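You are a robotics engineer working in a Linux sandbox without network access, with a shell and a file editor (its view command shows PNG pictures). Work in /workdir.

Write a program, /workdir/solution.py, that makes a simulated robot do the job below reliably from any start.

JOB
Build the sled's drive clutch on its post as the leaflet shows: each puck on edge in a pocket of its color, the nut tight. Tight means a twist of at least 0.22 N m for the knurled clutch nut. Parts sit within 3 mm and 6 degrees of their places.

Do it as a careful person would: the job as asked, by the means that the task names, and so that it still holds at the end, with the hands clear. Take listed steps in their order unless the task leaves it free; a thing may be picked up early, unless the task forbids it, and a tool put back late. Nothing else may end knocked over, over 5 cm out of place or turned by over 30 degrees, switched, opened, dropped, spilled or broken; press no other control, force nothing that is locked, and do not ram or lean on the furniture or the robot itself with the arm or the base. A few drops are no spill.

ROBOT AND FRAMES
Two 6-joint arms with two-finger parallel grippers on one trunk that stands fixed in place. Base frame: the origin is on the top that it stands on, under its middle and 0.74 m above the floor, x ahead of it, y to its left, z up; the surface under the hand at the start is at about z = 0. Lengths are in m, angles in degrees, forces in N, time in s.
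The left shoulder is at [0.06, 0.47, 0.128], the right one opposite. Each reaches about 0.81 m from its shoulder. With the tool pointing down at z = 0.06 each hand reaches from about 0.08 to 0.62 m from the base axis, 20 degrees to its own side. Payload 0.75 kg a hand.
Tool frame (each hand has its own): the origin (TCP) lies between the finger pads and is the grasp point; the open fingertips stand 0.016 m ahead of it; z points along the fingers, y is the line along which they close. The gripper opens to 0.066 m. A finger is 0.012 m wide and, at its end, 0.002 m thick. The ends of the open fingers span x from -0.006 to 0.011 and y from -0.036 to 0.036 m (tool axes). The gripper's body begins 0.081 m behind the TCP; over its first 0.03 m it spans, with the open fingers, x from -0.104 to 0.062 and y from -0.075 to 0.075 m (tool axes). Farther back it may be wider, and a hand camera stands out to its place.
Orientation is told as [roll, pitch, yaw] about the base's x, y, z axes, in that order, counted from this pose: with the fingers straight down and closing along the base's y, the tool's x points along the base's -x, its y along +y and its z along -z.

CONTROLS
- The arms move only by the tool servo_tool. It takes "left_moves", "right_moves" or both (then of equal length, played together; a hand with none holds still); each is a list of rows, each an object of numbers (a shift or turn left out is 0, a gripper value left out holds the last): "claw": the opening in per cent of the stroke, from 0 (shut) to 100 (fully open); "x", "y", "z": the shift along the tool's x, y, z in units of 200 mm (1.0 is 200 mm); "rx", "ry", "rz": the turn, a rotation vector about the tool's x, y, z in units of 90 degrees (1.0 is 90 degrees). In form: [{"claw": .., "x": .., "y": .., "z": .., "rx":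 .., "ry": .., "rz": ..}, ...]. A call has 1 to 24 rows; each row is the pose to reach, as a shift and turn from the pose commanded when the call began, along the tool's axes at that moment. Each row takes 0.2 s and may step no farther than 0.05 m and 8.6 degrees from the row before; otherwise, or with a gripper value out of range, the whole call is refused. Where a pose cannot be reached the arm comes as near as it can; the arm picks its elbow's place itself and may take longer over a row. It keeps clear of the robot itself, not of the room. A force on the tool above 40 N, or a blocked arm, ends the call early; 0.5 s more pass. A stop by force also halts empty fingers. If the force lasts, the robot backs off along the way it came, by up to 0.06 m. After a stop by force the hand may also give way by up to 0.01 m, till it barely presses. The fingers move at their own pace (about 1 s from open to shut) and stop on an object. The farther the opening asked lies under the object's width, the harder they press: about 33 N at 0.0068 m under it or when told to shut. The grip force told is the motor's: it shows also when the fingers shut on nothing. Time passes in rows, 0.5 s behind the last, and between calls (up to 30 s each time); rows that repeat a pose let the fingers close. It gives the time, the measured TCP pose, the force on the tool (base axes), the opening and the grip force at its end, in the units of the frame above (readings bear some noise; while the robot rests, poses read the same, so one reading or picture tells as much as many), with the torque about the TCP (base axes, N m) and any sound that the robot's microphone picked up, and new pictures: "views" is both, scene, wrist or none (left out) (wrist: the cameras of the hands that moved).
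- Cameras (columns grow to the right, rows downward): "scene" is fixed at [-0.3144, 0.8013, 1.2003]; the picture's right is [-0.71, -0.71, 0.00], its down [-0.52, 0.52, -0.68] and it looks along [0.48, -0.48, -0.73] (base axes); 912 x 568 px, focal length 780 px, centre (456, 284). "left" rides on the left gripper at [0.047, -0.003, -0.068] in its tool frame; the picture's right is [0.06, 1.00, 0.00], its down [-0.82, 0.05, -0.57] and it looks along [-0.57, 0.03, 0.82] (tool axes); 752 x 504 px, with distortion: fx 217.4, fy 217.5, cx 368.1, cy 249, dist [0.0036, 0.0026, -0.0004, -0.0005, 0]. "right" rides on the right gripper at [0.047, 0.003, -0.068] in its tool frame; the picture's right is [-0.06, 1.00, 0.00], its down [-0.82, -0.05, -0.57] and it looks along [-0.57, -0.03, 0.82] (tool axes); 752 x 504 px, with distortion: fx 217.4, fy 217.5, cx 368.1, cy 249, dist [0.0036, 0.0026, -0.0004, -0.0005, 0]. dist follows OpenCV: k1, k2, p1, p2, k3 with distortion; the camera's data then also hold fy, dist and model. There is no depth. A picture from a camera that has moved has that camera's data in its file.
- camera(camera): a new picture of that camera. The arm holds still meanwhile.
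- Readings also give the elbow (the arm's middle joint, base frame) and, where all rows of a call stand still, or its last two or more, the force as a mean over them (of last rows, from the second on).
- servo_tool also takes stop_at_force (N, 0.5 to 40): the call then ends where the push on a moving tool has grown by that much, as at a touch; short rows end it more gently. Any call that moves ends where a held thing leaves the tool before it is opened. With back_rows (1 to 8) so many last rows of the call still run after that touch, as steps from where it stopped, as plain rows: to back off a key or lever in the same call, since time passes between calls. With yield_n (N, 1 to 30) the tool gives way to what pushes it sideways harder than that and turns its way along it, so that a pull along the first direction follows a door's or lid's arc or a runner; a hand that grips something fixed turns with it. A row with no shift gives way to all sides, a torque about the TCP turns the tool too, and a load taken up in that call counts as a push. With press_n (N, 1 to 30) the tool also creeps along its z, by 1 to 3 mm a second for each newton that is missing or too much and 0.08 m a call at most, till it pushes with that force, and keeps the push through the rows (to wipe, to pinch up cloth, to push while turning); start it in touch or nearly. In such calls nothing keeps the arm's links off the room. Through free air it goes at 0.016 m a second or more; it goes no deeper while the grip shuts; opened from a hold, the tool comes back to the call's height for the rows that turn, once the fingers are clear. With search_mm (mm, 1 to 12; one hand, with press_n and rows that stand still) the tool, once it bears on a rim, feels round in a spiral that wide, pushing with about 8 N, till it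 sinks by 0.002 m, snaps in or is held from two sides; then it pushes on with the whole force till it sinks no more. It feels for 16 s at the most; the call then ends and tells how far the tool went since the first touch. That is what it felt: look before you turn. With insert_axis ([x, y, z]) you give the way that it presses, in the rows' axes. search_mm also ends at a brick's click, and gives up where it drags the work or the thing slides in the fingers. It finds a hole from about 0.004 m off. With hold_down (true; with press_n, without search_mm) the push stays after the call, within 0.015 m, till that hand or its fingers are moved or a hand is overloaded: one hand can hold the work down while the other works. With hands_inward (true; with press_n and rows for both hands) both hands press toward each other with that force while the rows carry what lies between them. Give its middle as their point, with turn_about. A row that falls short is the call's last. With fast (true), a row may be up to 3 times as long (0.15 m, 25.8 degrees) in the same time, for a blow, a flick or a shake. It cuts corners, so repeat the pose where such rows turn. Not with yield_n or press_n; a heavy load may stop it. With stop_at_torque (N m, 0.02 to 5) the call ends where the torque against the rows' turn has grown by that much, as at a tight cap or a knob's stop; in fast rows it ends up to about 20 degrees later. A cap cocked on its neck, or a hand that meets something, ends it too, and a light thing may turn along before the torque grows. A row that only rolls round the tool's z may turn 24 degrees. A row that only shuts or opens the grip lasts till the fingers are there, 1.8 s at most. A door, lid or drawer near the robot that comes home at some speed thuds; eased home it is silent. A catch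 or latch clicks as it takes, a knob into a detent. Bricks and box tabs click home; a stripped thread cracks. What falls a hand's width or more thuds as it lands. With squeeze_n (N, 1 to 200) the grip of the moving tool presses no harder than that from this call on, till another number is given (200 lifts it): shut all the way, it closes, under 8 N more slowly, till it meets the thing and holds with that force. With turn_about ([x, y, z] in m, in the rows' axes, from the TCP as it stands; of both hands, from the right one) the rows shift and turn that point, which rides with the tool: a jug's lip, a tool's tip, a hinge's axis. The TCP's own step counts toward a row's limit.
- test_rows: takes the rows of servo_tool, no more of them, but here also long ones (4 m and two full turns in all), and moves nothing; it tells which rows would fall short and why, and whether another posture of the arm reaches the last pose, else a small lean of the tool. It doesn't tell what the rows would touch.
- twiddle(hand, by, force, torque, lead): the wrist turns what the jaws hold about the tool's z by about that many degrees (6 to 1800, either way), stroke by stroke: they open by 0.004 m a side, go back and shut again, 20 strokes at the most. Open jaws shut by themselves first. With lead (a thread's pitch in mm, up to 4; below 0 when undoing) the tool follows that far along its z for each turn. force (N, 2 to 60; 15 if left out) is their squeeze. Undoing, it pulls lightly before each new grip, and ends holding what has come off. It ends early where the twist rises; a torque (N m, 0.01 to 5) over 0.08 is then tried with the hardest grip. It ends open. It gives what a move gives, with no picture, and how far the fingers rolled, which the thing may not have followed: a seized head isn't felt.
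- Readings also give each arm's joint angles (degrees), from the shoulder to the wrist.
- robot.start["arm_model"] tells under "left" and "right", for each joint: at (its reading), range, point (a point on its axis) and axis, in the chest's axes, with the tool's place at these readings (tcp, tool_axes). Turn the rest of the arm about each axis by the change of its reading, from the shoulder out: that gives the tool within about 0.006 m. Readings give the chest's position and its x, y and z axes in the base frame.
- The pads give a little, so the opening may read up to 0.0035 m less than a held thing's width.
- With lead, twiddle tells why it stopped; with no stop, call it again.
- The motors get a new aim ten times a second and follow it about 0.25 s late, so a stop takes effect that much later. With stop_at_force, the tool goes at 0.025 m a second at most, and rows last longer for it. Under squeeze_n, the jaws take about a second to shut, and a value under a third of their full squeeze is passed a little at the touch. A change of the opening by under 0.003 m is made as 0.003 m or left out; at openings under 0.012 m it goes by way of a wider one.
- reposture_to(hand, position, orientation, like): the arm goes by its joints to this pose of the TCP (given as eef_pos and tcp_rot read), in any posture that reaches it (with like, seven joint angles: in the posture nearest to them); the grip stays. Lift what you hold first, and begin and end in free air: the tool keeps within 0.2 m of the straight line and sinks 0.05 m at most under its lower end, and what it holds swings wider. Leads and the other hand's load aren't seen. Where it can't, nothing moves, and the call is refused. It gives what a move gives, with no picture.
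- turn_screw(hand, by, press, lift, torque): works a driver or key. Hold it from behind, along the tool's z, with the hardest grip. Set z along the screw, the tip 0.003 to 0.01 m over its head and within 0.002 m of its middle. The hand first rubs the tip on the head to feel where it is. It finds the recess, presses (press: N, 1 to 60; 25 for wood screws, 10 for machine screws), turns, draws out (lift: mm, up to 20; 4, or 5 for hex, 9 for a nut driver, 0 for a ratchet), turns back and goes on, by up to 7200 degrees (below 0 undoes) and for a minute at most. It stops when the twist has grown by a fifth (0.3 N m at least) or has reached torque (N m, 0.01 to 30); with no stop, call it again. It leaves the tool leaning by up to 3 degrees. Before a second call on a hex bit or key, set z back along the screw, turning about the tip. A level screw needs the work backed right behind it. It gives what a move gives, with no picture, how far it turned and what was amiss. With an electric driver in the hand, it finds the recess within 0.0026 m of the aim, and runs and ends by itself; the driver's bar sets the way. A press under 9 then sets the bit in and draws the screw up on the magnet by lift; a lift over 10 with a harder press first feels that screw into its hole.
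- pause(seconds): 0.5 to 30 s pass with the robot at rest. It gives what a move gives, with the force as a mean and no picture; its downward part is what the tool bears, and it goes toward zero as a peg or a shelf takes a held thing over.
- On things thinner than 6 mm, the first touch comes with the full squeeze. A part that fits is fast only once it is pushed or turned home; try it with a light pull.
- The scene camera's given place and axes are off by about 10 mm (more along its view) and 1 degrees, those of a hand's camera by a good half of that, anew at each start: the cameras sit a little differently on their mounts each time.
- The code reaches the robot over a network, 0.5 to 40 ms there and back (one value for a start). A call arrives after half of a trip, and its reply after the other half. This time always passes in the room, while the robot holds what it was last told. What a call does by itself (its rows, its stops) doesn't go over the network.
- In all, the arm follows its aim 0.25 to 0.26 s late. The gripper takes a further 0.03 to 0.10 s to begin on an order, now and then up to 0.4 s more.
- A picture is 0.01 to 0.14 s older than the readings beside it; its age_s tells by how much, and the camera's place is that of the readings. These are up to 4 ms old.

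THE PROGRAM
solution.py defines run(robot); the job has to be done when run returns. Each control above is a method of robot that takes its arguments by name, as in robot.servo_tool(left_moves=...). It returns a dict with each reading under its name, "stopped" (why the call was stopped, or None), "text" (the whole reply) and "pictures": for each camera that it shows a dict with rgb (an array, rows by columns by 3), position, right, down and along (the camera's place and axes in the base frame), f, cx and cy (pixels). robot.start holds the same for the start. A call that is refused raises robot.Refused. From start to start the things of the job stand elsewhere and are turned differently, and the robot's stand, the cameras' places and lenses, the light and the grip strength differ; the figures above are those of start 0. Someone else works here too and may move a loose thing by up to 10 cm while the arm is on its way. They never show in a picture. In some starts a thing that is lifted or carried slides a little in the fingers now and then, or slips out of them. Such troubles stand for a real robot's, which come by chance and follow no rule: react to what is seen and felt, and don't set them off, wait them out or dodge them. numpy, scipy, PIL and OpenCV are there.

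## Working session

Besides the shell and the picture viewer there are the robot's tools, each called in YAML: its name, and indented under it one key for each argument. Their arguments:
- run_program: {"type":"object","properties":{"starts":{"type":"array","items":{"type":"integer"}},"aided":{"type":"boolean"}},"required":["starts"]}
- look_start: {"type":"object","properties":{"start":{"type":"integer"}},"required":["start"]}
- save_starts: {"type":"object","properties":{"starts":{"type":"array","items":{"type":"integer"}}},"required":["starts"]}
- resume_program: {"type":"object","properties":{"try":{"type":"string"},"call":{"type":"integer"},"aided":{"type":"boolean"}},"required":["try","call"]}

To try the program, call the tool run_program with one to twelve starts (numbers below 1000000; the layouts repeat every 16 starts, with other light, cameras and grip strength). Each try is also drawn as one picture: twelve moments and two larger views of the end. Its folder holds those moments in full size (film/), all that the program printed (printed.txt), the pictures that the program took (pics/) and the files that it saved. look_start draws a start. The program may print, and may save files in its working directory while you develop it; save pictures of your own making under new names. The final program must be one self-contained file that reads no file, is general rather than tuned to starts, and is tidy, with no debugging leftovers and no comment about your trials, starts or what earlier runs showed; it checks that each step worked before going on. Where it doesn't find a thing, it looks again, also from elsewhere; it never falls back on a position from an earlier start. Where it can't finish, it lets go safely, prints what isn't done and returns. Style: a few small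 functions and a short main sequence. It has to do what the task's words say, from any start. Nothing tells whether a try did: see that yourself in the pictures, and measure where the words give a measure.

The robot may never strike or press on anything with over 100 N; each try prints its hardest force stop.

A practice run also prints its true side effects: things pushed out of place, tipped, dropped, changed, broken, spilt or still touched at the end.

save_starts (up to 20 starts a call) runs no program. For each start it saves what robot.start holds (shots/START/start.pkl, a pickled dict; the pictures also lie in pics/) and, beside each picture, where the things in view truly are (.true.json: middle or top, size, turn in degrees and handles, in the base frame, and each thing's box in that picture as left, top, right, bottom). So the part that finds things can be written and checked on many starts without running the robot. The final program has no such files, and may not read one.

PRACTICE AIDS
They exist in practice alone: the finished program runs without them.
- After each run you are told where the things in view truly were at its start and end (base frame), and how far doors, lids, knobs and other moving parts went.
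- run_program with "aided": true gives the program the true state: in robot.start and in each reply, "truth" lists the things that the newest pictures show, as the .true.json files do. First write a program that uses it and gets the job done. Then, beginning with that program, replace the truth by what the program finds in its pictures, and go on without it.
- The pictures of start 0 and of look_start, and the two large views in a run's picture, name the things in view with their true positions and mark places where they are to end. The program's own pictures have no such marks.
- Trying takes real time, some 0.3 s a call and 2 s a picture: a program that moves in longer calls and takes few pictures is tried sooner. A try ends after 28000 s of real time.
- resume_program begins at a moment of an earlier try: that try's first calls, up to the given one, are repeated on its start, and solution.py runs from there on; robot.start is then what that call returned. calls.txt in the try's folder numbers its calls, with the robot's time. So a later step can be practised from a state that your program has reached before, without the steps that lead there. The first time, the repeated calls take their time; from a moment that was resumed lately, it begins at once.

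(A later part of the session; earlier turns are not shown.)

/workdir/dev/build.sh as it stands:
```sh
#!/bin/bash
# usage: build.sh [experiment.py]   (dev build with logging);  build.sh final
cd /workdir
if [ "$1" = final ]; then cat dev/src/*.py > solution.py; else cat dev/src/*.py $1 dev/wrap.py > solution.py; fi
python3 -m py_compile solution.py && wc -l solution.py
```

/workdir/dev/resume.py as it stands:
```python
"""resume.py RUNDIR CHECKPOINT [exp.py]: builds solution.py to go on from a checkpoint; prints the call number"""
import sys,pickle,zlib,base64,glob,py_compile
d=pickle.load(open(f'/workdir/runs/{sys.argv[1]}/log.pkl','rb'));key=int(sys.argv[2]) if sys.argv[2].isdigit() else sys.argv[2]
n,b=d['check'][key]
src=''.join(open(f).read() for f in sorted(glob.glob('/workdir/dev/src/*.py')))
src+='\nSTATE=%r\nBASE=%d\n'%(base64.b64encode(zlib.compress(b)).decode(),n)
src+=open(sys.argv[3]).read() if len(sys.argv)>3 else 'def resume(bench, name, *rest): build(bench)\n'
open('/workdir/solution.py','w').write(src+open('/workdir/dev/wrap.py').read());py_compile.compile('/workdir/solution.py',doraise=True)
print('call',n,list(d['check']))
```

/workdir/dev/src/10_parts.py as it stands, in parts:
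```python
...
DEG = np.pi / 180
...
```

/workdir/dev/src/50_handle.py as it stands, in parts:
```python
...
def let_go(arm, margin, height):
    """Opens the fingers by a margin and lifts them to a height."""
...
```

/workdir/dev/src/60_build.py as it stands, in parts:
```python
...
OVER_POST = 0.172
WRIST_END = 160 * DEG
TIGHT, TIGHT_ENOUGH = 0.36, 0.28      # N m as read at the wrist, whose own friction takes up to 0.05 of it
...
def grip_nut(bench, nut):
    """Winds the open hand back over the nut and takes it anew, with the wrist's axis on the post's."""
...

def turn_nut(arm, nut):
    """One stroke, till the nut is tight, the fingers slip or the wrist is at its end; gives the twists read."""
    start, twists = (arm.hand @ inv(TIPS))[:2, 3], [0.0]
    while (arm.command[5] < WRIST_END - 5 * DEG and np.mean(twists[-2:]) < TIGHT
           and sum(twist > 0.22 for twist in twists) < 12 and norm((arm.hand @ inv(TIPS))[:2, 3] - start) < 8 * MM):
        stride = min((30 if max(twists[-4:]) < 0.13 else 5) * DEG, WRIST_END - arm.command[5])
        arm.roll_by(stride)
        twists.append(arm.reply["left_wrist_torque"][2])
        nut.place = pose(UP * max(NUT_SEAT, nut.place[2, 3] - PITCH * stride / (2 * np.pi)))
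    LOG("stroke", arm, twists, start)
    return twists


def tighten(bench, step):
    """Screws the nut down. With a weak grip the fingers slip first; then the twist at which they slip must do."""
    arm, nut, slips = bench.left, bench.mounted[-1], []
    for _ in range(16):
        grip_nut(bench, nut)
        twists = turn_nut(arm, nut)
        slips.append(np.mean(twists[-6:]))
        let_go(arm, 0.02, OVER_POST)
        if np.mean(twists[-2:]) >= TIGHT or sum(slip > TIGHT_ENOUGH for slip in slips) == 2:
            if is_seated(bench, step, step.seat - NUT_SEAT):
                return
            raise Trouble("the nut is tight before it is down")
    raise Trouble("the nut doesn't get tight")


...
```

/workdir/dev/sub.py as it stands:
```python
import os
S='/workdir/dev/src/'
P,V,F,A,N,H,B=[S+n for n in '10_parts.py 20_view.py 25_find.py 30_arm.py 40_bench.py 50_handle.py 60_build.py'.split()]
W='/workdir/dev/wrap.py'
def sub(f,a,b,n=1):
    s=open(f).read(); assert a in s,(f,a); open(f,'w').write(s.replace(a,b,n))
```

```bash
cd /workdir; cut -c1-260 runs/033_start97/dev.txt | sed -n '1,200p' | grep -v "stack #\|held #" | head -70
```

```text
  checkpoint ===== 13 call 637 t 0
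  seen #1 clutch cover [572.  396.5   9.7] tilt 1 m0.08 TRUE [634 419] z0 tilt0
  MISHAP 640 the clutch cover isn't where it was
  found #2 clutch cover [628.6 405.3  11.2] tilt 0 m0.62 TRUE [634 419] z0 tilt0
  seen #3 clutch cover [629.9 407.5   4.4] tilt 0 m0.68 TRUE [634 419] z0 tilt0
  gripped left [ 1.9 -0.   6.4] open 51.7 tipz 11.1 lean 10 F23
  sighted [ 13.9 -24.1] z173.8 tilt [-0.1  0.5] TRUE [ 14. -24.] z173 tilt0
  sighted [-0.7  0.2] z135.0 tilt [ 0.  -0.5] TRUE [-1.  0.] z134 tilt1
  settled [-0.5  0. ] z135.4 tilt [ 0.1 -0.4] call 661
  through [0.1 0.4] z122.0 tilt [ 0.2 -2.3] TRUE [-1.  1.] z118 tilt2
  low [ 1.1 -1.1] z116.4 tilt [-0.2  0.3] call 664
  seated #7 clutch cover [ 0.3 -0.8  0. ] a0 m0.68 TRUE [300  79] z116 tilt0
  checkpoint ===== 14 call 669 t 1589
  seen #8 steel washer [ 470.3 -276.3   17.3] tilt 1 m0.68 TRUE [ 466 -280] z14 tilt0
  gripped right [-0.   0.1 -2.8] open 42.8 tipz 14.5 lean 0 F22
  aside right [120.    5.    0.1] got [119.9   5.4   7.2] [-0.4 -3.4 -1. ]
  seen #9 steel washer [103.4   6.5  -2. ] tilt 1 m0.69 TRUE [118  12] z0 tilt0
  seen #10 steel washer [106.    6.9  -1.8] tilt 0 m0.75 TRUE [118  12] z0 tilt0
  gripped left [0.4 0.  1.3] open 42.8 tipz -0.5 lean 1 F23
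  sighted [ 13.6 -24.7] z172.9 tilt [0.4 1.6] TRUE [ 14. -25.] z173 tilt0
  sighted [-1.   0.2] z160.4 tilt [-0.1 -0.1] TRUE [-0. -1.] z160 tilt2
  settled [-0.5  0.6] z159.3 tilt [-0.1 -0.4] call 710
  through [0.2 0.6] z145.6 tilt [ 0.2 -2.5] TRUE [-0. -1.] z142 tilt7
  low [0.3 0.4] z133.4 tilt [ 0.  -0.2] call 713
  seated #14 steel washer [ 0.5 -0.4 -1.1] a1 m0.67 TRUE [300  79] z133 tilt0
  checkpoint ===== 15 call 718 t 1697
  seen #15 clutch nut [326.4 -14.9   0.5] tilt 0 m0.63 TRUE [326 -17] z0 tilt0
  gripped right [3.8 0.1 5.7] open 37.1 tipz 7.3 lean 30 F22
  aside right [105.   5.   7.] got [105.6   7.7   9.7] [-0.7  1.3 -1.4]
  seen #16 clutch nut [93.5  4.2 -0.6] tilt 0 m0.62 TRUE [107   9] z0 tilt0
  gripped left [0.4 0.  7.2] open 37.4 tipz 6.6 lean 0 F22
  sighted [ 16.6 -28.9] z169.2 tilt [0.  0.1] TRUE [ 17. -29.] z169 tilt1
  sighted [-0.2  1.5] z161.6 tilt [ 0.3 -0.1] TRUE [-0.  0.] z162 tilt0
  settled [0.3 0. ] z156.5 tilt [-0.  -0.5] call 758
  through [0.6 0.1] z151.0 tilt [ 0.1 -1.5] TRUE [ 1. -1.] z150 tilt2
  low [0.6 0.1] z151.0 tilt [ 0.1 -1.5] call 760
  seated #20 clutch nut [-0.2  0.3 -2. ] a1 m0.76 TRUE [300  80] z147 tilt0
  checkpoint ===== 16 call 765 t 1796
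  stroke 0.06 0.06 0.02 0.08 0.04 0.05 0.01 0.05 0.06 0.04 0.04 roll 159 drift [0.7 0.9] tipz 154.9 (89.0, 0.145, 0)
  stroke 0.05 0.06 0.08 0.02 0.05 0.08 0.04 0.04 0.05 0.03 0.07 roll 159 drift [0.6 0.4] tipz 152.7 (130.0, 0.144, 0)
  stroke 0.04 0.06 0.08 0.04 0.02 0.07 0.05 0.06 0.06 0.02 0.05 roll 159 drift [0.7 0.7] tipz 151.2 (174.0, 0.142, 0)
  stroke 0.02 0.06 0.04 0.07 0.05 0.06 0.06 0.04 0.05 0.04 0.07 roll 159 drift [0.6 0.5] tipz 149.2 (-142.0, 0.141, 0)
  stroke -0.01 0.04 0.06 0.10 0.08 0.06 0.05 0.05 0.05 0.05 0.08 roll 159 drift [0.5 0.8] tipz 147.2 (-96.0, 0.139, 0)
  stroke 0.04 0.07 0.06 0.03 0.06 0.05 0.02 0.04 0.09 0.07 0.08 roll 159 drift [0.7 0.8] tipz 145.1 (-52.0, 0.137, 0)
  stroke 0.07 0.03 0.07 0.05 0.04 0.05 0.05 0.11 0.19 0.18 0.22 0.18 0.23 0.23 0.24 0.28 0.25 0.25 roll 154 drift [ 2.8 -0.6] tipz 144.2 (13.0, 0.136, 0)
  stroke 0.18 0.22 0.28 0.28 0.15 0.23 roll -105 drift [-7.1 -5.2] tipz 143.9 (0.0, 0.136, 0)
  stroke 0.29 0.30 0.16 0.27 0.30 0.09 0.25 roll -99 drift [-7.6 -4.9] tipz 142.9 (-6.0, 0.136, 0)
  stroke 0.23 0.32 0.14 0.25 0.03 0.10 roll -104 drift [-7.3 -5.1] tipz 142.7 (-10.0, 0.136, 0)
  stroke 0.15 0.29 0.37 0.33 0.19 0.22 0.32 0.20 0.19 roll -89 drift [-8.2 -3.5] tipz 142.0 (-16.0, 0.136, 0)
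  stroke 0.19 0.22 0.21 0.27 0.29 0.19 0.24 0.07 roll -94 drift [-7.6 -3.6] tipz 142.7 (-21.0, 0.136, 0)
  stroke 0.19 0.31 0.21 0.08 roll -114 drift [-6.6 -6.5] tipz 142.7 (-23.0, 0.136, 0)
  stroke 0.34 0.29 0.22 0.25 0.28 0.35 0.14 0.20 0.09 roll -89 drift [-7.3 -3.3] tipz 142.3 (-28.0, 0.136, 0)
  stroke 0.20 0.22 0.14 0.20 0.31 0.16 0.17 roll -99 drift [-7.7 -5.1] tipz 142.3 (-31.0, 0.136, 0)
  stroke 0.33 0.18 0.15 0.27 roll -115 drift [-6.  -6.4] tipz 142.5 (-34.0, 0.136, 0)
Traceback (most recent call last):
  File "solution.py", line 1650, in run
    if 'STATE' in globals(): resume(*_loads(_z.decompress(_b64.b64decode(STATE))))
                             ~~~~~~^^^^^^^^^^^^^^^^^^^^^^^^^^^^^^^^^^^^^^^^^^^^^^^
  File "solution.py", line 1548, in resume
    build(bench)
    ~~~~~^^^^^^^
  File "solution.py", line 1542, in build
    persist(bench, tighten, STEPS[-1])
    ~~~~~~~^^^^^^^^^^^^^^^^^^^^^^^^^^^
  File "solution.py", line 1509, in persist
    return action(bench, *details)
  File "solution.py", line 1482, in tighten
    raise Trouble("the nut doesn't get tight")
<run_path>.Trouble: the nut doesn't get tight
```

```bash
cd /workdir; for s in 96 108 99 103; do echo == $s; grep "stroke" runs/032_start$s/dev.txt | tail -3 | cut -c1-260; grep "gripped" runs/032_start$s/dev.txt | tail -1; done
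```

```text
== 96
  stroke 0.03 0.07 0.06 0.04 0.07 0.07 0.01 0.02 0.05 0.04 0.02 roll 159 drift [ 0.  -0.1] tipz 145.1 (-174.0, 0.137, 0)
  stroke 0.10 0.05 0.05 0.05 0.08 0.06 0.03 0.11 0.11 0.30 0.30 0.37 0.32 roll 155 drift [0.8 0. ] tipz 143.3 (-112.0, 0.136, 0)
  stroke 0.35 0.33 0.30 0.36 0.40 roll -110 drift [-2.3 -4.7] tipz 142.7 (-127.0, 0.136, 0)
  gripped left [ 0.9 -0.   6.8] open 37.4 tipz 7.3 lean 0 F23
== 108
  stroke 0.20 0.29 0.36 0.35 0.17 0.22 0.30 0.05 0.18 roll -90 drift [-7.3 -4.7] tipz 143.6 (170.0, 0.136, 0)
  stroke 0.25 0.29 0.36 0.25 0.16 roll -110 drift [-5.6 -6.5] tipz 142.2 (165.0, 0.136, 0)
  stroke 0.31 0.26 0.23 0.23 0.34 0.38 roll -106 drift [-0.6 -0.4] tipz 142.8 (160.0, 0.136, 0)
  gripped left [0.5 0.1 5.9] open 37.1 tipz 4.4 lean 0 F20
== 99
  stroke 0.08 0.04 0.06 0.05 0.06 0.10 0.05 0.08 0.08 0.08 0.01 roll 159 drift [0.2 0.3] tipz 147.5 (-88.0, 0.139, 0)
  stroke 0.06 0.07 0.09 0.06 0.06 0.09 0.08 0.09 0.07 0.10 0.07 roll 159 drift [ 0.1 -0.3] tipz 145.2 (-48.0, 0.137, 0)
  stroke 0.05 0.05 0.06 0.03 0.06 0.04 0.08 0.14 0.14 0.10 0.20 0.25 0.20 0.23 0.26 0.29 0.31 0.33 0.28 0.22 0.19 0.25 0.38 0.43 roll 157 drift [-0.1  0.3] tipz 144.1 (15.0, 0.136, 0)
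  gripped left [1.3 0.1 8.4] open 37.2 tipz 10.5 lean 0 F33
== 103
  stroke 0.06 0.08 0.03 0.06 0.05 0.04 0.06 0.08 0.06 0.09 0.08 roll 159 drift [0.7 0.4] tipz 145.5 (91.0, 0.138, 0)
  stroke 0.06 0.08 0.08 0.02 0.07 0.05 0.03 0.10 0.16 0.14 0.24 0.20 0.23 0.28 0.28 0.31 0.27 0.16 0.30 roll 154 drift [0.  0.6] tipz 143.3 (146.0, 0.136, 0)
  stroke 0.48 0.41 roll -130 drift [-0.3 -0.1] tipz 143.4 (123.0, 0.136, 0)
  gripped left [ 0.8 -0.2  8.6] open 36.8 tipz 9.6 lean 0 F33
```

```bash
cd /workdir/dev; python3 - <<'E'
from sub import *
sub(B,'def turn_nut(arm, nut):','def turn_nut(arm, nut, snug):')
sub(B,'''        stride = min((30 if max(twists[-4:]) < 0.13 else 5) * DEG, WRIST_END - arm.command[5])''',
'''        stride = min((5 if snug or max(twists[-4:]) > 0.13 else 30) * DEG, WRIST_END - arm.command[5])''')
sub(B,'''    """Screws the nut down. With a weak grip the fingers slip first; then the twist at which they slip must do."""
    arm, nut, slips = bench.left, bench.mounted[-1], []
    for _ in range(16):
        grip_nut(bench, nut)
        twists = turn_nut(arm, nut)
        slips.append(np.mean(twists[-6:]))
        let_go(arm, 0.02, OVER_POST)
        if np.mean(twists[-2:]) >= TIGHT or sum(slip > TIGHT_ENOUGH for slip in slips) == 2:''',
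'''    """Screws the nut down. A weak grip slips before the twist is ample; then several strokes must show enough."""
    arm, nut, highest = bench.left, bench.mounted[-1], [0.0]
    for _ in range(18):
        grip_nut(bench, nut)
        twists = turn_nut(arm, nut, highest[-1] > 0.2)
        highest.append(np.mean(sorted(twists)[-2:]))
        let_go(arm, 0.02, OVER_POST)
        if np.mean(twists[-2:]) >= TIGHT or sum(twist > TIGHT_ENOUGH for twist in highest) == 4:''')
E
python3 resume.py 033_start97 16
```

```text
call 765 [13, 14, 15, 16]
```

resume_program:
  try: "033_start97"
  call: 765
  aided: true

```text
start 97: the program ran to its end; ended at 2239 s after 223 calls; force stops 0; side effects: none; picture: runs/034_start97/film.png
truly, at the start (base frame, m): bronze bushing middle [0.141, 0.101, 0.011], turned -106.0 degrees; white thrust washer middle [0.465, -0.055, 0.016], turned -90.0 degrees; sliding sheave middle [0.205, 0.331, 0.026], turned 66.0 degrees; black spring seat middle [0.465, -0.13, 0.016], turned -90.0 degrees; black spring seat middle [0.463, -0.206, 0.016], turned -93.0 degrees; yellow clutch spring middle [0.378, 0.195, 0.012], turned 58.0 degrees; red clutch puck middle [0.255, -0.055, 0.019], turned -180.0 degrees; blue clutch puck middle [0.255, -0.151, 0.019], turned -180.0 degrees; red clutch puck middle [0.255, -0.103, 0.019], turned -180.0 degrees; blue clutch puck middle [0.255, -0.247, 0.019], turned -180.0 degrees; red clutch puck middle [0.255, -0.199, 0.019], turned -180.0 degrees; blue clutch puck middle [0.255, -0.295, 0.019], turned -180.0 degrees; stepped steel collar middle [0.159, -0.233, 0.009], turned 9.0 degrees; clutch cover middle [0.553, 0.423, 0.008], turned 63.0 degrees; steel clutch washer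 middle [0.466, -0.28, 0.016], turned -90.0 degrees; knurled clutch nut middle [0.326, -0.017, 0.008], turned 42.0 degrees
truly, at the end (base frame, m): bronze bushing middle [0.299, 0.08, 0.047], turned -94.0 degrees; sliding sheave middle [0.3, 0.081, 0.088], turned 16.0 degrees; clutch cover middle [0.3, 0.079, 0.124], turned -38.0 degrees; steel clutch washer middle [0.3, 0.079, 0.134], turned -88.0 degrees; knurled clutch nut middle [0.3, 0.08, 0.144], turned -27.0 degrees; clutch leaflet middle [0.614, 0.05, 0.133], turned -90.0 degrees; cracked wheel middle [0.4, -0.52, 0.022], turned -90.0 degrees; wheel middle [0.3, -0.78, 0.17], turned -90.0 degrees; wheel middle [0.3, -0.78, 0.104], turned -90.0 degrees; wheel middle [0.3, -0.78, 0.038], turned -90.0 degrees
cpu 2 calls 988 time 2239 checkpoint [16]
```

```bash
cd /workdir; cut -c1-260 runs/034_start97/dev.txt | tail -9; dev/build.sh; cp solution.py dev/sol_035.py
```

```text
  stroke 0.03 0.05 0.04 0.04 0.04 0.06 0.04 0.04 0.06 0.03 0.03 roll 159 drift [0.8 0.6] tipz 147.5 (-97.0, 0.139, 0)
  stroke 0.05 0.05 0.04 0.06 0.02 0.04 0.05 0.03 0.03 0.05 0.04 roll 159 drift [0.6 0.7] tipz 146.0 (-51.0, 0.137, 0)
  stroke 0.08 0.07 0.06 0.04 0.07 0.03 0.07 0.08 0.14 0.16 0.18 0.16 0.22 0.19 0.22 0.29 0.23 0.17 roll 154 drift [1.6 0.4] tipz 144.6 (12.0, 0.136, 0)
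  stroke 0.14 0.22 0.25 0.36 0.27 0.21 0.25 0.26 0.06 0.13 0.23 roll -105 drift [-7.3 -5.4] tipz 143.3 (1.0, 0.136, 0)
  stroke 0.32 0.30 0.23 0.30 0.32 0.12 0.16 0.18 roll -120 drift [-5.2 -6.3] tipz 142.8 (-9.0, 0.136, 0)
  stroke 0.16 0.22 0.35 0.34 0.19 0.26 0.24 0.27 0.27 0.19 0.23 0.10 0.25 roll -95 drift [-7.5 -3.4] tipz 141.8 (-18.0, 0.136, 0)
  stroke 0.34 0.34 0.26 0.34 0.16 0.29 0.31 0.23 0.30 0.15 0.14 roll -104 drift [-6.9 -5.5] tipz 143.3 (-27.0, 0.136, 0)
  stack #12 [287.   71.1   0. ] tilt [0.2 0.8] yaw 23.2 m0.63
  seated #12 clutch nut [0.1 0.5 0.2] a0 m0.67 TRUE [300  80] z136 tilt0
1649 solution.py
```

run_program:
  starts: [98,100,104,105,106,107,109,110]
  aided: true

```text
start 98: the program ran to its end; ended at 755 s after 226 calls; force stops 0; side effects: none; picture: runs/035_start98/film.png
truly, at the start (base frame, m): bronze bushing middle [0.15, 0.157, 0.011], turned -39.0 degrees; white thrust washer middle [0.465, -0.005, 0.016], turned -90.0 degrees; sliding sheave middle [0.327, 0.397, 0.026], turned -27.0 degrees; black spring seat middle [0.465, -0.08, 0.016], turned -90.0 degrees; black spring seat middle [0.465, -0.155, 0.016], turned -90.0 degrees; yellow clutch spring middle [0.173, 0.045, 0.012], turned 29.0 degrees; red clutch puck middle [0.255, -0.005, 0.019], turned -180.0 degrees; blue clutch puck middle [0.255, -0.101, 0.019], turned -180.0 degrees; red clutch puck middle [0.255, -0.053, 0.019], turned -180.0 degrees; blue clutch puck middle [0.255, -0.197, 0.019], turned -180.0 degrees; red clutch puck middle [0.255, -0.149, 0.019], turned -180.0 degrees; blue clutch puck middle [0.255, -0.245, 0.019], turned -180.0 degrees; stepped steel collar middle [0.381, -0.052, 0.009], turned -8.0 degrees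; clutch cover middle [0.531, 0.518, 0.008], turned 83.0 degrees; steel clutch washer middle [0.464, -0.236, 0.016], turned -92.0 degrees; knurled clutch nut middle [0.165, -0.07, 0.008], turned -51.0 degrees
truly, at the end (base frame, m): bronze bushing middle [0.3, 0.13, 0.047], turned -19.0 degrees; sliding sheave middle [0.327, 0.397, 0.026], turned -27.0 degrees; black spring seat middle [0.465, -0.08, 0.016], turned -90.0 degrees; black spring seat middle [0.465, -0.155, 0.016], turned -90.0 degrees; yellow clutch spring middle [0.173, 0.045, 0.012], turned 29.0 degrees; red clutch puck middle [0.372, 0.278, 0.014], turned -151.0 degrees; blue clutch puck middle [0.255, -0.101, 0.019], turned -180.0 degrees; red clutch puck middle [0.255, -0.053, 0.019], turned -180.0 degrees; blue clutch puck middle [0.255, -0.197, 0.019], turned -180.0 degrees; red clutch puck middle [0.255, -0.149, 0.019], turned -180.0 degrees; blue clutch puck middle [0.255, -0.245, 0.019], turned -180.0 degrees; stepped steel collar middle [0.381, -0.052, 0.009], turned -8.0 degrees; clutch cover middle [0.531, 0.518, 0.008], turned 83.0 degrees; steel clutch washer middle [0.464, -0.236, 0.016], turned -92.0 degrees; knurled clutch nut middle [0.165, -0.07, 0.008], turned -51.0 degrees; cracked wheel middle [0.4, -0.47, 0.022], turned -90.0 degrees
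Mishap: the white thrust washer isn't in its place
Stopped, because the white thrust washer can't be found. Not done: white thrust washer, sliding sheave, black spring seat, clutch spring, black spring seat, red puck, blue puck, red puck, blue puck, red puck, blue puck, stepped collar, clutch cover, steel washer, clutch nut, tightening the nut.
cpu 291 calls 226 time 755 checkpoint [1]

start 100: the program ran to its end; ended at 753 s after 354 calls; force stops 0; side effects: none; picture: runs/035_start100/film.png
truly, at the start (base frame, m): bronze bushing middle [0.219, 0.25, 0.011], turned -119.0 degrees; white thrust washer middle [0.465, -0.005, 0.016], turned -90.0 degrees; sliding sheave middle [0.336, 0.415, 0.026], turned -9.0 degrees; black spring seat middle [0.462, -0.077, 0.016], turned -88.0 degrees; black spring seat middle [0.46, -0.147, 0.016], turned -89.0 degrees; yellow clutch spring middle [0.414, 0.232, 0.012], turned -19.0 degrees; red clutch puck middle [0.255, -0.005, 0.019], turned -180.0 degrees; blue clutch puck middle [0.255, -0.101, 0.019], turned -180.0 degrees; red clutch puck middle [0.255, -0.053, 0.019], turned -180.0 degrees; blue clutch puck middle [0.255, -0.197, 0.019], turned -180.0 degrees; red clutch puck middle [0.255, -0.149, 0.019], turned -180.0 degrees; blue clutch puck middle [0.255, -0.245, 0.019], turned -180.0 degrees; stepped steel collar middle [0.121, 0.074, 0.009], turned -50.0 degrees; clutch cover middle [0.565, 0.483, 0.008], turned 68.0 degrees; steel clutch washer middle [0.465, -0.225, 0.016], turned -90.0 degrees; knurled clutch nut middle [0.148, -0.278, 0.008], turned 64.0 degrees
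truly, at the end (base frame, m): bronze bushing middle [0.3, 0.131, 0.047], turned -122.0 degrees; sliding sheave middle [0.301, 0.13, 0.088], turned -53.0 degrees; black spring seat middle [0.3, 0.13, 0.082], turned -117.0 degrees; black spring seat middle [0.301, 0.13, 0.11], turned -133.0 degrees; yellow clutch spring middle [0.3, 0.13, 0.096], turned -80.0 degrees; red clutch puck middle [0.337, 0.159, 0.094], turned 37.0 degrees; blue clutch puck middle [0.104, 0.003, 0.014], turned 113.0 degrees; red clutch puck middle [0.255, -0.053, 0.019], turned -180.0 degrees; blue clutch puck middle [0.255, -0.197, 0.019], turned -180.0 degrees; red clutch puck middle [0.255, -0.149, 0.019], turned -180.0 degrees; blue clutch puck middle [0.255, -0.245, 0.019], turned -180.0 degrees; stepped steel collar middle [0.121, 0.074, 0.009], turned -50.0 degrees; clutch cover middle [0.565, 0.483, 0.008], turned 68.0 degrees; steel clutch washer middle [0.465, -0.225, 0.016], turned -90.0 degrees; knurled clutch nut middle [0.148, -0.278, 0.008], turned 64.0 degrees; cracked wheel middle [0.4, -0.47, 0.022], turned -90.0 degrees
Mishap: the left arm fell short
Mishap: the left arm fell short
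Mishap: row 14 steps farther than a row can; nothing moved
Mishap: the left arm fell short
Mishap: the left arm fell short
Mishap: the left arm fell short
Mishap: row 14 steps farther than a row can; nothing moved
Mishap: the left arm fell short
Mishap: row 14 steps farther than a row can; nothing moved
Mishap: the left arm fell short
Mishap: the left arm fell short
Mishap: the left arm fell short
Stopped, because a step went wrong again and again. Not done: blue puck, red puck, blue puck, red puck, blue puck, stepped collar, clutch cover, steel washer, clutch nut, tightening the nut.
cpu 68 calls 351 time 753 checkpoint [7]

start 104: the program ran to its end; ended at 1676 s after 806 calls; force stops 0; side effects: none; picture: runs/035_start104/film.png
truly, at the start (base frame, m): bronze bushing middle [0.201, 0.129, 0.011], turned 5.0 degrees; white thrust washer middle [0.514, 0.055, 0.016], turned -86.0 degrees; sliding sheave middle [0.356, 0.458, 0.026], turned 4.0 degrees; black spring seat middle [0.515, -0.03, 0.016], turned -90.0 degrees; black spring seat middle [0.515, -0.105, 0.016], turned -90.0 degrees; yellow clutch spring middle [0.24, 0.247, 0.012], turned -73.0 degrees; red clutch puck middle [0.305, 0.045, 0.019], turned -180.0 degrees; blue clutch puck middle [0.305, -0.051, 0.019], turned -180.0 degrees; red clutch puck middle [0.305, -0.003, 0.019], turned -180.0 degrees; blue clutch puck middle [0.305, -0.147, 0.019], turned -180.0 degrees; red clutch puck middle [0.305, -0.099, 0.019], turned -180.0 degrees; blue clutch puck middle [0.305, -0.195, 0.019], turned -180.0 degrees; stepped steel collar middle [0.42, 0.037, 0.009], turned -2.0 degrees; clutch cover middle [0.536, 0.567, 0.008], turned 97.0 degrees; steel clutch washer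 middle [0.515, -0.175, 0.016], turned -90.0 degrees; knurled clutch nut middle [0.137, 0.07, 0.008], turned -105.0 degrees
truly, at the end (base frame, m): bronze bushing middle [0.35, 0.18, 0.047], turned 25.0 degrees; sliding sheave middle [0.35, 0.181, 0.088], turned -48.0 degrees; clutch cover middle [0.35, 0.179, 0.124], turned 28.0 degrees; steel clutch washer middle [0.35, 0.18, 0.134], turned -90.0 degrees; knurled clutch nut middle [0.35, 0.18, 0.144], turned 123.0 degrees; wheel middle [0.35, -0.68, 0.17], turned -90.0 degrees; axle spacer middle [0.35, -0.68, 0.137], turned -90.0 degrees; wheel middle [0.35, -0.68, 0.104], turned -90.0 degrees; cracked wheel middle [0.45, -0.42, 0.022], turned -90.0 degrees; axle spacer middle [0.35, -0.68, 0.071], turned -90.0 degrees; wheel middle [0.35, -0.68, 0.038], turned -90.0 degrees
Mishap: the blue puck isn't where it was
The clutch is built and its nut is tight.
cpu 81 calls 806 time 1676 checkpoint [16]

start 105: the program ran to its end; ended at 1726 s after 807 calls; force stops 0; side effects: none; picture: runs/035_start105/film.png
truly, at the start (base frame, m): bronze bushing middle [0.151, 0.024, 0.011], turned 161.0 degrees; white thrust washer middle [0.415, -0.055, 0.016], turned -90.0 degrees; sliding sheave middle [0.096, 0.246, 0.026], turned -4.0 degrees; black spring seat middle [0.416, -0.123, 0.016], turned -89.0 degrees; black spring seat middle [0.415, -0.205, 0.016], turned -90.0 degrees; yellow clutch spring middle [0.143, 0.113, 0.012], turned 101.0 degrees; red clutch puck middle [0.205, -0.055, 0.019], turned -180.0 degrees; blue clutch puck middle [0.205, -0.151, 0.019], turned -180.0 degrees; red clutch puck middle [0.205, -0.103, 0.019], turned -180.0 degrees; blue clutch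 puck middle [0.205, -0.247, 0.019], turned -180.0 degrees; red clutch puck middle [0.205, -0.199, 0.019], turned -180.0 degrees; blue clutch puck middle [0.205, -0.295, 0.019], turned -180.0 degrees; stepped steel collar middle [0.505, -0.194, 0.009], turned -74.0 degrees; clutch cover middle [0.346, 0.467, 0.008], turned 169.0 degrees; steel clutch washer middle [0.415, -0.275, 0.016], turned -90.0 degrees; knurled clutch nut middle [0.276, -0.361, 0.008], turned 104.0 degrees
truly, at the end (base frame, m): sliding sheave middle [0.25, 0.08, 0.088], turned -2.0 degrees; clutch cover middle [0.251, 0.08, 0.124], turned 84.0 degrees; steel clutch washer middle [0.25, 0.079, 0.134], turned 111.0 degrees; knurled clutch nut middle [0.25, 0.08, 0.144], turned -9.0 degrees; cracked wheel middle [0.35, -0.52, 0.022], turned -90.0 degrees; wheel middle [0.25, -0.78, 0.17], turned -90.0 degrees; axle spacer middle [0.25, -0.78, 0.137], turned -90.0 degrees; wheel middle [0.25, -0.78, 0.104], turned -90.0 degrees; axle leaflet middle [0.564, -0.61, 0.133], turned -90.0 degrees; axle spacer middle [0.25, -0.78, 0.071], turned -90.0 degrees; clutch leaflet middle [0.562, 0.182, 0.133], turned -91.0 degrees; wheel middle [0.25, -0.78, 0.038], turned -90.0 degrees
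The clutch is built and its nut is tight.
cpu 88 calls 807 time 1726 checkpoint [16]

start 106: the program ran to its end; ended at 804 s after 388 calls; force stops 0; side effects: none; picture: runs/035_start106/film.png
truly, at the start (base frame, m): bronze bushing middle [0.198, 0.333, 0.011], turned -23.0 degrees; white thrust washer middle [0.465, 0.045, 0.016], turned -90.0 degrees; sliding sheave middle [0.305, 0.494, 0.026], turned -166.0 degrees; black spring seat middle [0.465, -0.03, 0.016], turned -90.0 degrees; black spring seat middle [0.465, -0.105, 0.016], turned -90.0 degrees; yellow clutch spring middle [0.267, 0.343, 0.012], turned -87.0 degrees; red clutch puck middle [0.255, 0.045, 0.019], turned -180.0 degrees; blue clutch puck middle [0.255, -0.051, 0.019], turned -180.0 degrees; red clutch puck middle [0.255, -0.003, 0.019], turned -180.0 degrees; blue clutch puck middle [0.255, -0.147, 0.019], turned -180.0 degrees; red clutch puck middle [0.255, -0.099, 0.019], turned -180.0 degrees; blue clutch puck middle [0.255, -0.195, 0.019], turned -180.0 degrees; stepped steel collar middle [0.164, 0.236, 0.009], turned -19.0 degrees; clutch cover middle [0.535, 0.545, 0.008], turned -180.0 degrees; steel clutch washer middle [0.465, -0.175, 0.016], turned -90.0 degrees; knurled clutch nut middle [0.439, 0.327, 0.008], turned 165.0 degrees
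truly, at the end (base frame, m): sliding sheave middle [0.3, 0.18, 0.088], turned 140.0 degrees; black spring seat middle [0.3, 0.179, 0.082], turned -29.0 degrees; black spring seat middle [0.3, 0.18, 0.11], turned -100.0 degrees; yellow clutch spring middle [0.301, 0.18, 0.096], turned -107.0 degrees; red clutch puck middle [0.346, 0.172, 0.094], turned -9.0 degrees; blue clutch puck middle [0.255, -0.051, 0.019], turned -180.0 degrees; red clutch puck middle [0.255, -0.003, 0.019], turned -180.0 degrees; blue clutch puck middle [0.255, -0.147, 0.019], turned -180.0 degrees; red clutch puck middle [0.255, -0.099, 0.019], turned -180.0 degrees; blue clutch puck middle [0.255, -0.195, 0.019], turned -180.0 degrees; stepped steel collar middle [0.164, 0.236, 0.009], turned -19.0 degrees; clutch cover middle [0.535, 0.545, 0.008], turned -180.0 degrees; steel clutch washer middle [0.465, -0.175, 0.016], turned -90.0 degrees; knurled clutch nut middle [0.439, 0.327, 0.008], turned 165.0 degrees; wheel middle [0.3, -0.68, 0.17], turned -90.0 degrees; cracked wheel middle [0.4, -0.42, 0.022], turned -90.0 degrees
Mishap: the white thrust washer has caught on the post
Mishap: the right arm fell short
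Mishap: the right arm fell short
Mishap: the right arm fell short
Mishap: the right arm fell short
Mishap: the right arm fell short
Mishap: the right arm fell short
Mishap: the right arm fell short
Mishap: the right arm fell short
Mishap: the right arm fell short
Mishap: the right arm fell short
Mishap: the right arm fell short
Mishap: the right arm fell short
Stopped, because a step went wrong again and again. Not done: blue puck, red puck, blue puck, red puck, blue puck, stepped collar, clutch cover, steel washer, clutch nut, tightening the nut.
cpu 82 calls 388 time 804 checkpoint [7]

start 107: the program ran to its end; ended at 804 s after 344 calls; force stops 2, the hardest at 43 N; side effects: none; picture: runs/035_start107/film.png
truly, at the start (base frame, m): bronze bushing middle [0.314, 0.055, 0.011], turned 85.0 degrees; white thrust washer middle [0.415, -0.005, 0.016], turned -90.0 degrees; sliding sheave middle [0.198, 0.291, 0.026], turned 1.0 degrees; black spring seat middle [0.419, -0.071, 0.016], turned -87.0 degrees; black spring seat middle [0.415, -0.155, 0.016], turned -90.0 degrees; yellow clutch spring middle [0.392, 0.163, 0.012], turned -136.0 degrees; red clutch puck middle [0.205, -0.005, 0.019], turned -180.0 degrees; blue clutch puck middle [0.205, -0.101, 0.019], turned -180.0 degrees; red clutch puck middle [0.205, -0.053, 0.019], turned -180.0 degrees; blue clutch puck middle [0.205, -0.197, 0.019], turned -180.0 degrees; red clutch puck middle [0.205, -0.149, 0.019], turned -180.0 degrees; blue clutch puck middle [0.205, -0.245, 0.019], turned -180.0 degrees; stepped steel collar middle [0.132, 0.052, 0.009], turned -121.0 degrees; clutch cover middle [0.373, 0.503, 0.008], turned 116.0 degrees; steel clutch washer middle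 [0.415, -0.225, 0.016], turned -90.0 degrees; knurled clutch nut middle [0.317, -0.25, 0.008], turned 126.0 degrees
truly, at the end (base frame, m): bronze bushing middle [0.372, 0.281, 0.011], turned 157.0 degrees; white thrust washer middle [0.415, -0.005, 0.016], turned -90.0 degrees; sliding sheave middle [0.198, 0.291, 0.026], turned 1.0 degrees; black spring seat middle [0.419, -0.071, 0.016], turned -87.0 degrees; black spring seat middle [0.415, -0.155, 0.016], turned -90.0 degrees; yellow clutch spring middle [0.392, 0.163, 0.012], turned -136.0 degrees; red clutch puck middle [0.205, -0.005, 0.019], turned -180.0 degrees; blue clutch puck middle [0.205, -0.101, 0.019], turned -180.0 degrees; red clutch puck middle [0.205, -0.053, 0.019], turned -180.0 degrees; blue clutch puck middle [0.205, -0.197, 0.019], turned -180.0 degrees; red clutch puck middle [0.205, -0.149, 0.019], turned -180.0 degrees; blue clutch puck middle [0.205, -0.245, 0.019], turned -180.0 degrees; stepped steel collar middle [0.132, 0.052, 0.009], turned -121.0 degrees; clutch cover middle [0.373, 0.503, 0.008], turned 116.0 degrees; steel clutch washer middle [0.415, -0.225, 0.016], turned -90.0 degrees; knurled clutch nut middle [0.317, -0.25, 0.008], turned 126.0 degrees
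Mishap: the left arm was stopped in row 5 (left hand): the held thing left the tool
Mishap: the left arm was stopped in row 5 (left hand): the held thing left the tool
Mishap: the left arm fell short
Mishap: row 19 steps farther than a row can; nothing moved
Mishap: row 20 steps farther than a row can; nothing moved
Mishap: row 20 steps farther than a row can; nothing moved
Mishap: the left arm was stopped in row 6 (left hand): the force on the tool passed its limit at 43 N (the readings are from after the stop)
Mishap: row 20 steps farther than a row can; nothing moved
Mishap: row 20 steps farther than a row can; nothing moved
Mishap: row 20 steps farther than a row can; nothing moved
Mishap: row 20 steps farther than a row can; nothing moved
Mishap: the left arm was stopped in row 6 (left hand): the force on the tool passed its limit at 42 N (the readings are from after the stop)
Stopped, because a step went wrong again and again. Not done: bronze bushing, white thrust washer, sliding sheave, black spring seat, clutch spring, black spring seat, red puck, blue puck, red puck, blue puck, red puck, blue puck, stepped collar, clutch cover, steel washer, clutch nut, tightening the nut.
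cpu 184 calls 337 time 804 checkpoint [0]

start 109: the program ran to its end; ended at 911 s after 437 calls; force stops 0; side effects: none; picture: runs/035_start109/film.png
truly, at the start (base frame, m): bronze bushing middle [0.126, 0.075, 0.011], turned -78.0 degrees; white thrust washer middle [0.464, -0.104, 0.016], turned -92.0 degrees; sliding sheave middle [0.133, 0.273, 0.026], turned 66.0 degrees; black spring seat middle [0.465, -0.18, 0.016], turned -90.0 degrees; black spring seat middle [0.465, -0.255, 0.016], turned -90.0 degrees; yellow clutch spring middle [0.404, -0.018, 0.012], turned 116.0 degrees; red clutch puck middle [0.255, -0.105, 0.019], turned -180.0 degrees; blue clutch puck middle [0.255, -0.201, 0.019], turned -180.0 degrees; red clutch puck middle [0.255, -0.153, 0.019], turned -180.0 degrees; blue clutch puck middle [0.255, -0.297, 0.019], turned -180.0 degrees; red clutch puck middle [0.255, -0.249, 0.019], turned -180.0 degrees; blue clutch puck middle [0.255, -0.345, 0.019], turned -180.0 degrees; stepped steel collar middle [0.326, -0.418, 0.009], turned -18.0 degrees; clutch cover middle [0.434, 0.327, 0.008], turned -15.0 degrees; steel clutch washer middle [0.465, -0.325, 0.016], turned -90.0 degrees; knurled clutch nut middle [0.383, -0.219, 0.008], turned -126.0 degrees
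truly, at the end (base frame, m): sliding sheave middle [0.3, 0.03, 0.088], turned 74.0 degrees; black spring seat middle [0.3, 0.031, 0.082], turned -25.0 degrees; black spring seat middle [0.3, 0.031, 0.11], turned -123.0 degrees; yellow clutch spring middle [0.299, 0.031, 0.096], turned 143.0 degrees; red clutch puck middle [0.334, 0.062, 0.094], turned 44.0 degrees; blue clutch puck middle [0.102, 0.006, 0.014], turned 115.0 degrees; red clutch puck middle [0.255, -0.153, 0.019], turned -180.0 degrees; blue clutch puck middle [0.255, -0.297, 0.019], turned -180.0 degrees; red clutch puck middle [0.255, -0.249, 0.019], turned -180.0 degrees; blue clutch puck middle [0.255, -0.345, 0.019], turned -180.0 degrees; stepped steel collar middle [0.326, -0.418, 0.009], turned -18.0 degrees; clutch cover middle [0.434, 0.327, 0.008], turned -15.0 degrees; steel clutch washer middle [0.465, -0.325, 0.016], turned -90.0 degrees; knurled clutch nut middle [0.383, -0.219, 0.008], turned -126.0 degrees; cracked wheel middle [0.4, -0.57, 0.022], turned -90.0 degrees; wheel middle [0.3, -0.83, 0.17], turned -90.0 degrees
Mishap: the left arm fell short
Mishap: row 14 steps farther than a row can; nothing moved
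Mishap: the left arm fell short
Mishap: the left arm fell short
Mishap: row 14 steps farther than a row can; nothing moved
Mishap: the left arm fell short
Mishap: row 14 steps farther than a row can; nothing moved
Mishap: the left arm fell short
Mishap: the left arm fell short
Mishap: row 14 steps farther than a row can; nothing moved
Mishap: row 14 steps farther than a row can; nothing moved
Mishap: row 14 steps farther than a row can; nothing moved
Stopped, because a step went wrong again and again. Not done: blue puck, red puck, blue puck, red puck, blue puck, stepped collar, clutch cover, steel washer, clutch nut, tightening the nut.
cpu 69 calls 431 time 911 checkpoint [7]

start 110: the program ran to its end; ended at 878 s after 415 calls; force stops 0; side effects: none; picture: runs/035_start110/film.png
truly, at the start (base frame, m): bronze bushing middle [0.201, 0.181, 0.011], turned -133.0 degrees; white thrust washer middle [0.514, 0.053, 0.016], turned -88.0 degrees; sliding sheave middle [0.29, 0.498, 0.026], turned 34.0 degrees; black spring seat middle [0.51, -0.028, 0.016], turned -93.0 degrees; black spring seat middle [0.515, -0.105, 0.016], turned -90.0 degrees; yellow clutch spring middle [0.37, 0.287, 0.012], turned -159.0 degrees; red clutch puck middle [0.305, 0.045, 0.019], turned -180.0 degrees; blue clutch puck middle [0.305, -0.051, 0.019], turned -180.0 degrees; red clutch puck middle [0.305, -0.003, 0.019], turned -180.0 degrees; blue clutch puck middle [0.305, -0.147, 0.019], turned -180.0 degrees; red clutch puck middle [0.305, -0.099, 0.019], turned -180.0 degrees; blue clutch puck middle [0.305, -0.195, 0.019], turned -180.0 degrees; stepped steel collar middle [0.487, 0.284, 0.009], turned 116.0 degrees; clutch cover middle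 [0.532, 0.471, 0.008], turned -176.0 degrees; steel clutch washer middle [0.515, -0.175, 0.016], turned -90.0 degrees; knurled clutch nut middle [0.276, 0.111, 0.008], turned -95.0 degrees
truly, at the end (base frame, m): sliding sheave middle [0.35, 0.18, 0.088], turned -6.0 degrees; black spring seat middle [0.35, 0.179, 0.082], turned -123.0 degrees; black spring seat middle [0.35, 0.18, 0.11], turned -17.0 degrees; yellow clutch spring middle [0.351, 0.18, 0.096], turned -134.0 degrees; red clutch puck middle [0.386, 0.153, 0.094], turned 145.0 degrees; blue clutch puck middle [0.392, 0.199, 0.094], turned 23.0 degrees; red clutch puck middle [0.354, 0.225, 0.094], turned 84.0 degrees; blue clutch puck middle [0.103, 0.014, 0.014], turned 114.0 degrees; red clutch puck middle [0.305, -0.099, 0.019], turned -180.0 degrees; blue clutch puck middle [0.305, -0.195, 0.019], turned -180.0 degrees; stepped steel collar middle [0.487, 0.284, 0.009], turned 116.0 degrees; clutch cover middle [0.532, 0.471, 0.008], turned -176.0 degrees; steel clutch washer middle [0.515, -0.175, 0.016], turned -90.0 degrees; knurled clutch nut middle [0.276, 0.111, 0.008], turned -95.0 degrees; wheel middle [0.35, -0.68, 0.17], turned -90.0 degrees; axle spacer middle [0.35, -0.68, 0.137], turned -90.0 degrees
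Mishap: the sliding sheave isn't where it was
Mishap: the left arm fell short
Mishap: row 13 steps farther than a row can; nothing moved
Mishap: the left arm fell short
Mishap: the left arm fell short
Mishap: row 14 steps farther than a row can; nothing moved
Mishap: the left arm fell short
Mishap: the left arm fell short
Mishap: the left arm fell short
Mishap: row 14 steps farther than a row can; nothing moved
Mishap: the left arm fell short
Mishap: the left arm fell short
Mishap: row 14 steps farther than a row can; nothing moved
Stopped, because a step went wrong again and again. Not done: blue puck, red puck, blue puck, stepped collar, clutch cover, steel washer, clutch nut, tightening the nut.
cpu 71 calls 411 time 878 checkpoint [9]
```

```bash
cd /workdir; for s in 100 106 107; do echo == $s; grep -n -m3 -B4 -A1 "MISHAP.*\(short\|farther\)" runs/035_start$s/dev.txt | cut -c1-420 | head -24; done; grep -n -A22 "def line" dev/src/30_arm.py
```

```text
== 100
117-  seen #54 blue puck [ 261.6 -100.3   20.8] tilt 89 m0.65 TRUE [ 255 -101] z19 tilt90
118-  gripped right [1.6 0.  1. ] open 14.9 tipz 21.9 lean 0 F33
119-  aside right [105.    5.   15.5] got [105.9   7.5  17.9] [-0.5 -0.4 -0.6]
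120-   !! 292 servo_tool None ['left hand out of reach, approached as far as the arm can: row 7 (row 7: joint 5 at its end (1 is at the shoulder); short by 0.018 m and 4.0 degrees)']
121:  MISHAP 292 the left arm fell short
122-   !! 297 servo_tool None ['left hand out of reach, approached as far as the arm can: row 14 (row 14: joint 5 at its end (1 is at the shoulder); short by 0.019 m and 5.0 degrees)']
123:  MISHAP 297 the left arm fell short
124:  MISHAP 301 row 14 steps farther than a row can; nothing moved
125-   !! 306 servo_tool None ['left hand out of reach, approached as far as the arm can: row 14 (row 14: joint 5 at its end (1 is at the shoulder); short by 0.019 m and 5.0 degrees)']
== 106
131-  stack #59 [305.6 177.5  -0.1] tilt [-0.1  0.1] yaw -10.0 m0.53
132-  seated #59 red puck [ 1.7  0.1 -0.3] a0 m0.46 TRUE [346 172] z94 tilt90
133-  checkpoint ===== 7 call 323 t 682
134-   !! 327 servo_tool None ['right hand out of reach, approached as far as the arm can: row 11 (row 11: joint 5 at its end (1 is at the shoulder); short by 0.009 m and 2.0 degrees)']
135:  MISHAP 327 the right arm fell short
136-   !! 332 servo_tool None ['right hand out of reach, approached as far as the arm can: row 6 (row 6: joint 5 at its end (1 is at the shoulder); short by 0.009 m and 2.0 degrees)']
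137:  MISHAP 332 the right arm fell short
138-   !! 337 servo_tool None ['right hand out of reach, approached as far as the arm can: row 6 (row 6: joint 5 at its end (1 is at the shoulder); short by 0.01 m and 2.0 degrees)']
139:  MISHAP 337 the right arm fell short
140-   !! 342 servo_tool None ['right hand out of reach, approached as far as the arm can: row 6 (row 6: joint 5 at its end (1 is at the shoulder); short by 0.009 m and 2.0 degrees)']
== 107
33-  found #32 bronze bushing [269.1  36.4  13.2] tilt 90 m0.57 TRUE [268  43] z-6 tilt90
34-  seen #33 bronze bushing [270.9  28.7  17.8] tilt 90 m0.84 TRUE [268  43] z-6 tilt90
35-  gripped left [ -9.7   0.  -10.3] open 35.1 tipz 11.5 lean 20 F29
36-   !! 106 servo_tool None ['left hand out of reach, approached as far as the arm can: row 11 (row 11: joint 5 at its end (1 is at the shoulder); short by 0.01 m and 1.0 degrees)']
37:  MISHAP 106 the left arm fell short
38-  held #34 shift [ 0.1 -0.1 -0.8] turn [-0.1 -0.4  0.3] m0.79 open 35.1
39-  aside left [345.  230.   37.1] got [345.7 229.7  26.9] [-0.7 -0.8 -2. ]
40-  seen #35 bronze bushing [346.7 233.9  21.9] tilt 179 m0.75 TRUE [346 239] z0 tilt180
41-  gripped left [-0.6  0.  -8.9] open 34.9 tipz 13.1 lean 0 F28
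42:  MISHAP 133 row 19 steps farther than a row can; nothing moved
43-  held #36 shift [ 0.4 -0.  -0.8] turn [-0.5 -1.1  0. ] m0.62 open 34.9
44-  aside left [375.  275.   12.5] got [375.7 274.3  13.4] [-1.  -0.4 -1.1]
45-  seen #37 bronze bushing [376.5 273.8  21.9] tilt 179 m0.75 TRUE [375 279] z0 tilt180
46-  gripped left [ 1.  0. -9.] open 34.9 tipz 12.9 lean 0 F28
47:  MISHAP 156 row 20 steps farther than a row can; nothing moved
48-  held #38 shift [ 0.6  0.  -0.8] turn [-0.3 -1.6  0. ] m0.70 open 34.9
146:    def line(self, start, goal, step):
147-        """Joints along the straight way between two poses; the hand turns the way its wrist can."""
148-        q_start, q_goal = self.joints_for(start), self.joints_for(goal)
149-        yaw = (q_goal - q_start) @ (1, 0, 0, 0, 0, -1)
150-        rest = turn_of(inv(start) @ about(2, -yaw) @ goal)
151-        count = int(max(norm(goal[:3, 3] - start[:3, 3]) / step, (abs(yaw) + norm(rest)) / (6 * DEG))) + 1
152-        path = [q_start]
153-        for share in np.arange(1, count + 1) / count:
154-            hand = about(2, share * yaw) @ start @ pose(turn=share * rest)
155-            hand[:3, 3] = start[:3, 3] + share * (goal[:3, 3] - start[:3, 3])
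156-            q = np.clip(self.joints_for(self.within_reach(hand)), LOWEST - DEG, HIGHEST)
157-            path.extend(np.linspace(path[-1], q, 2 + int(abs(q - path[-1])[2] / (6 * DEG)))[1:])    # near full stretch
158-        return path[1:]
159-
160-    def move(self, *goals, step=0.022, claw=None, touching=False):
161-        starts = (self.hand,) + goals
162-        self.follow([q for a, b in zip(starts, goals) for q in self.line(a, b, step)], claw, touching)
163-
164-    def touch_down(self, goal, doubt):
165-        """Steps down till a surface within the doubt of the goal holds the hand back, then stops pressing on it."""
166-        for height in np.arange(doubt, -doubt - 5 * MM, -2.5 * MM):
167-            before = self.hand[2, 3]
168-            self.move(raised(goal, height), step=5 * MM, touching=height < doubt)
```

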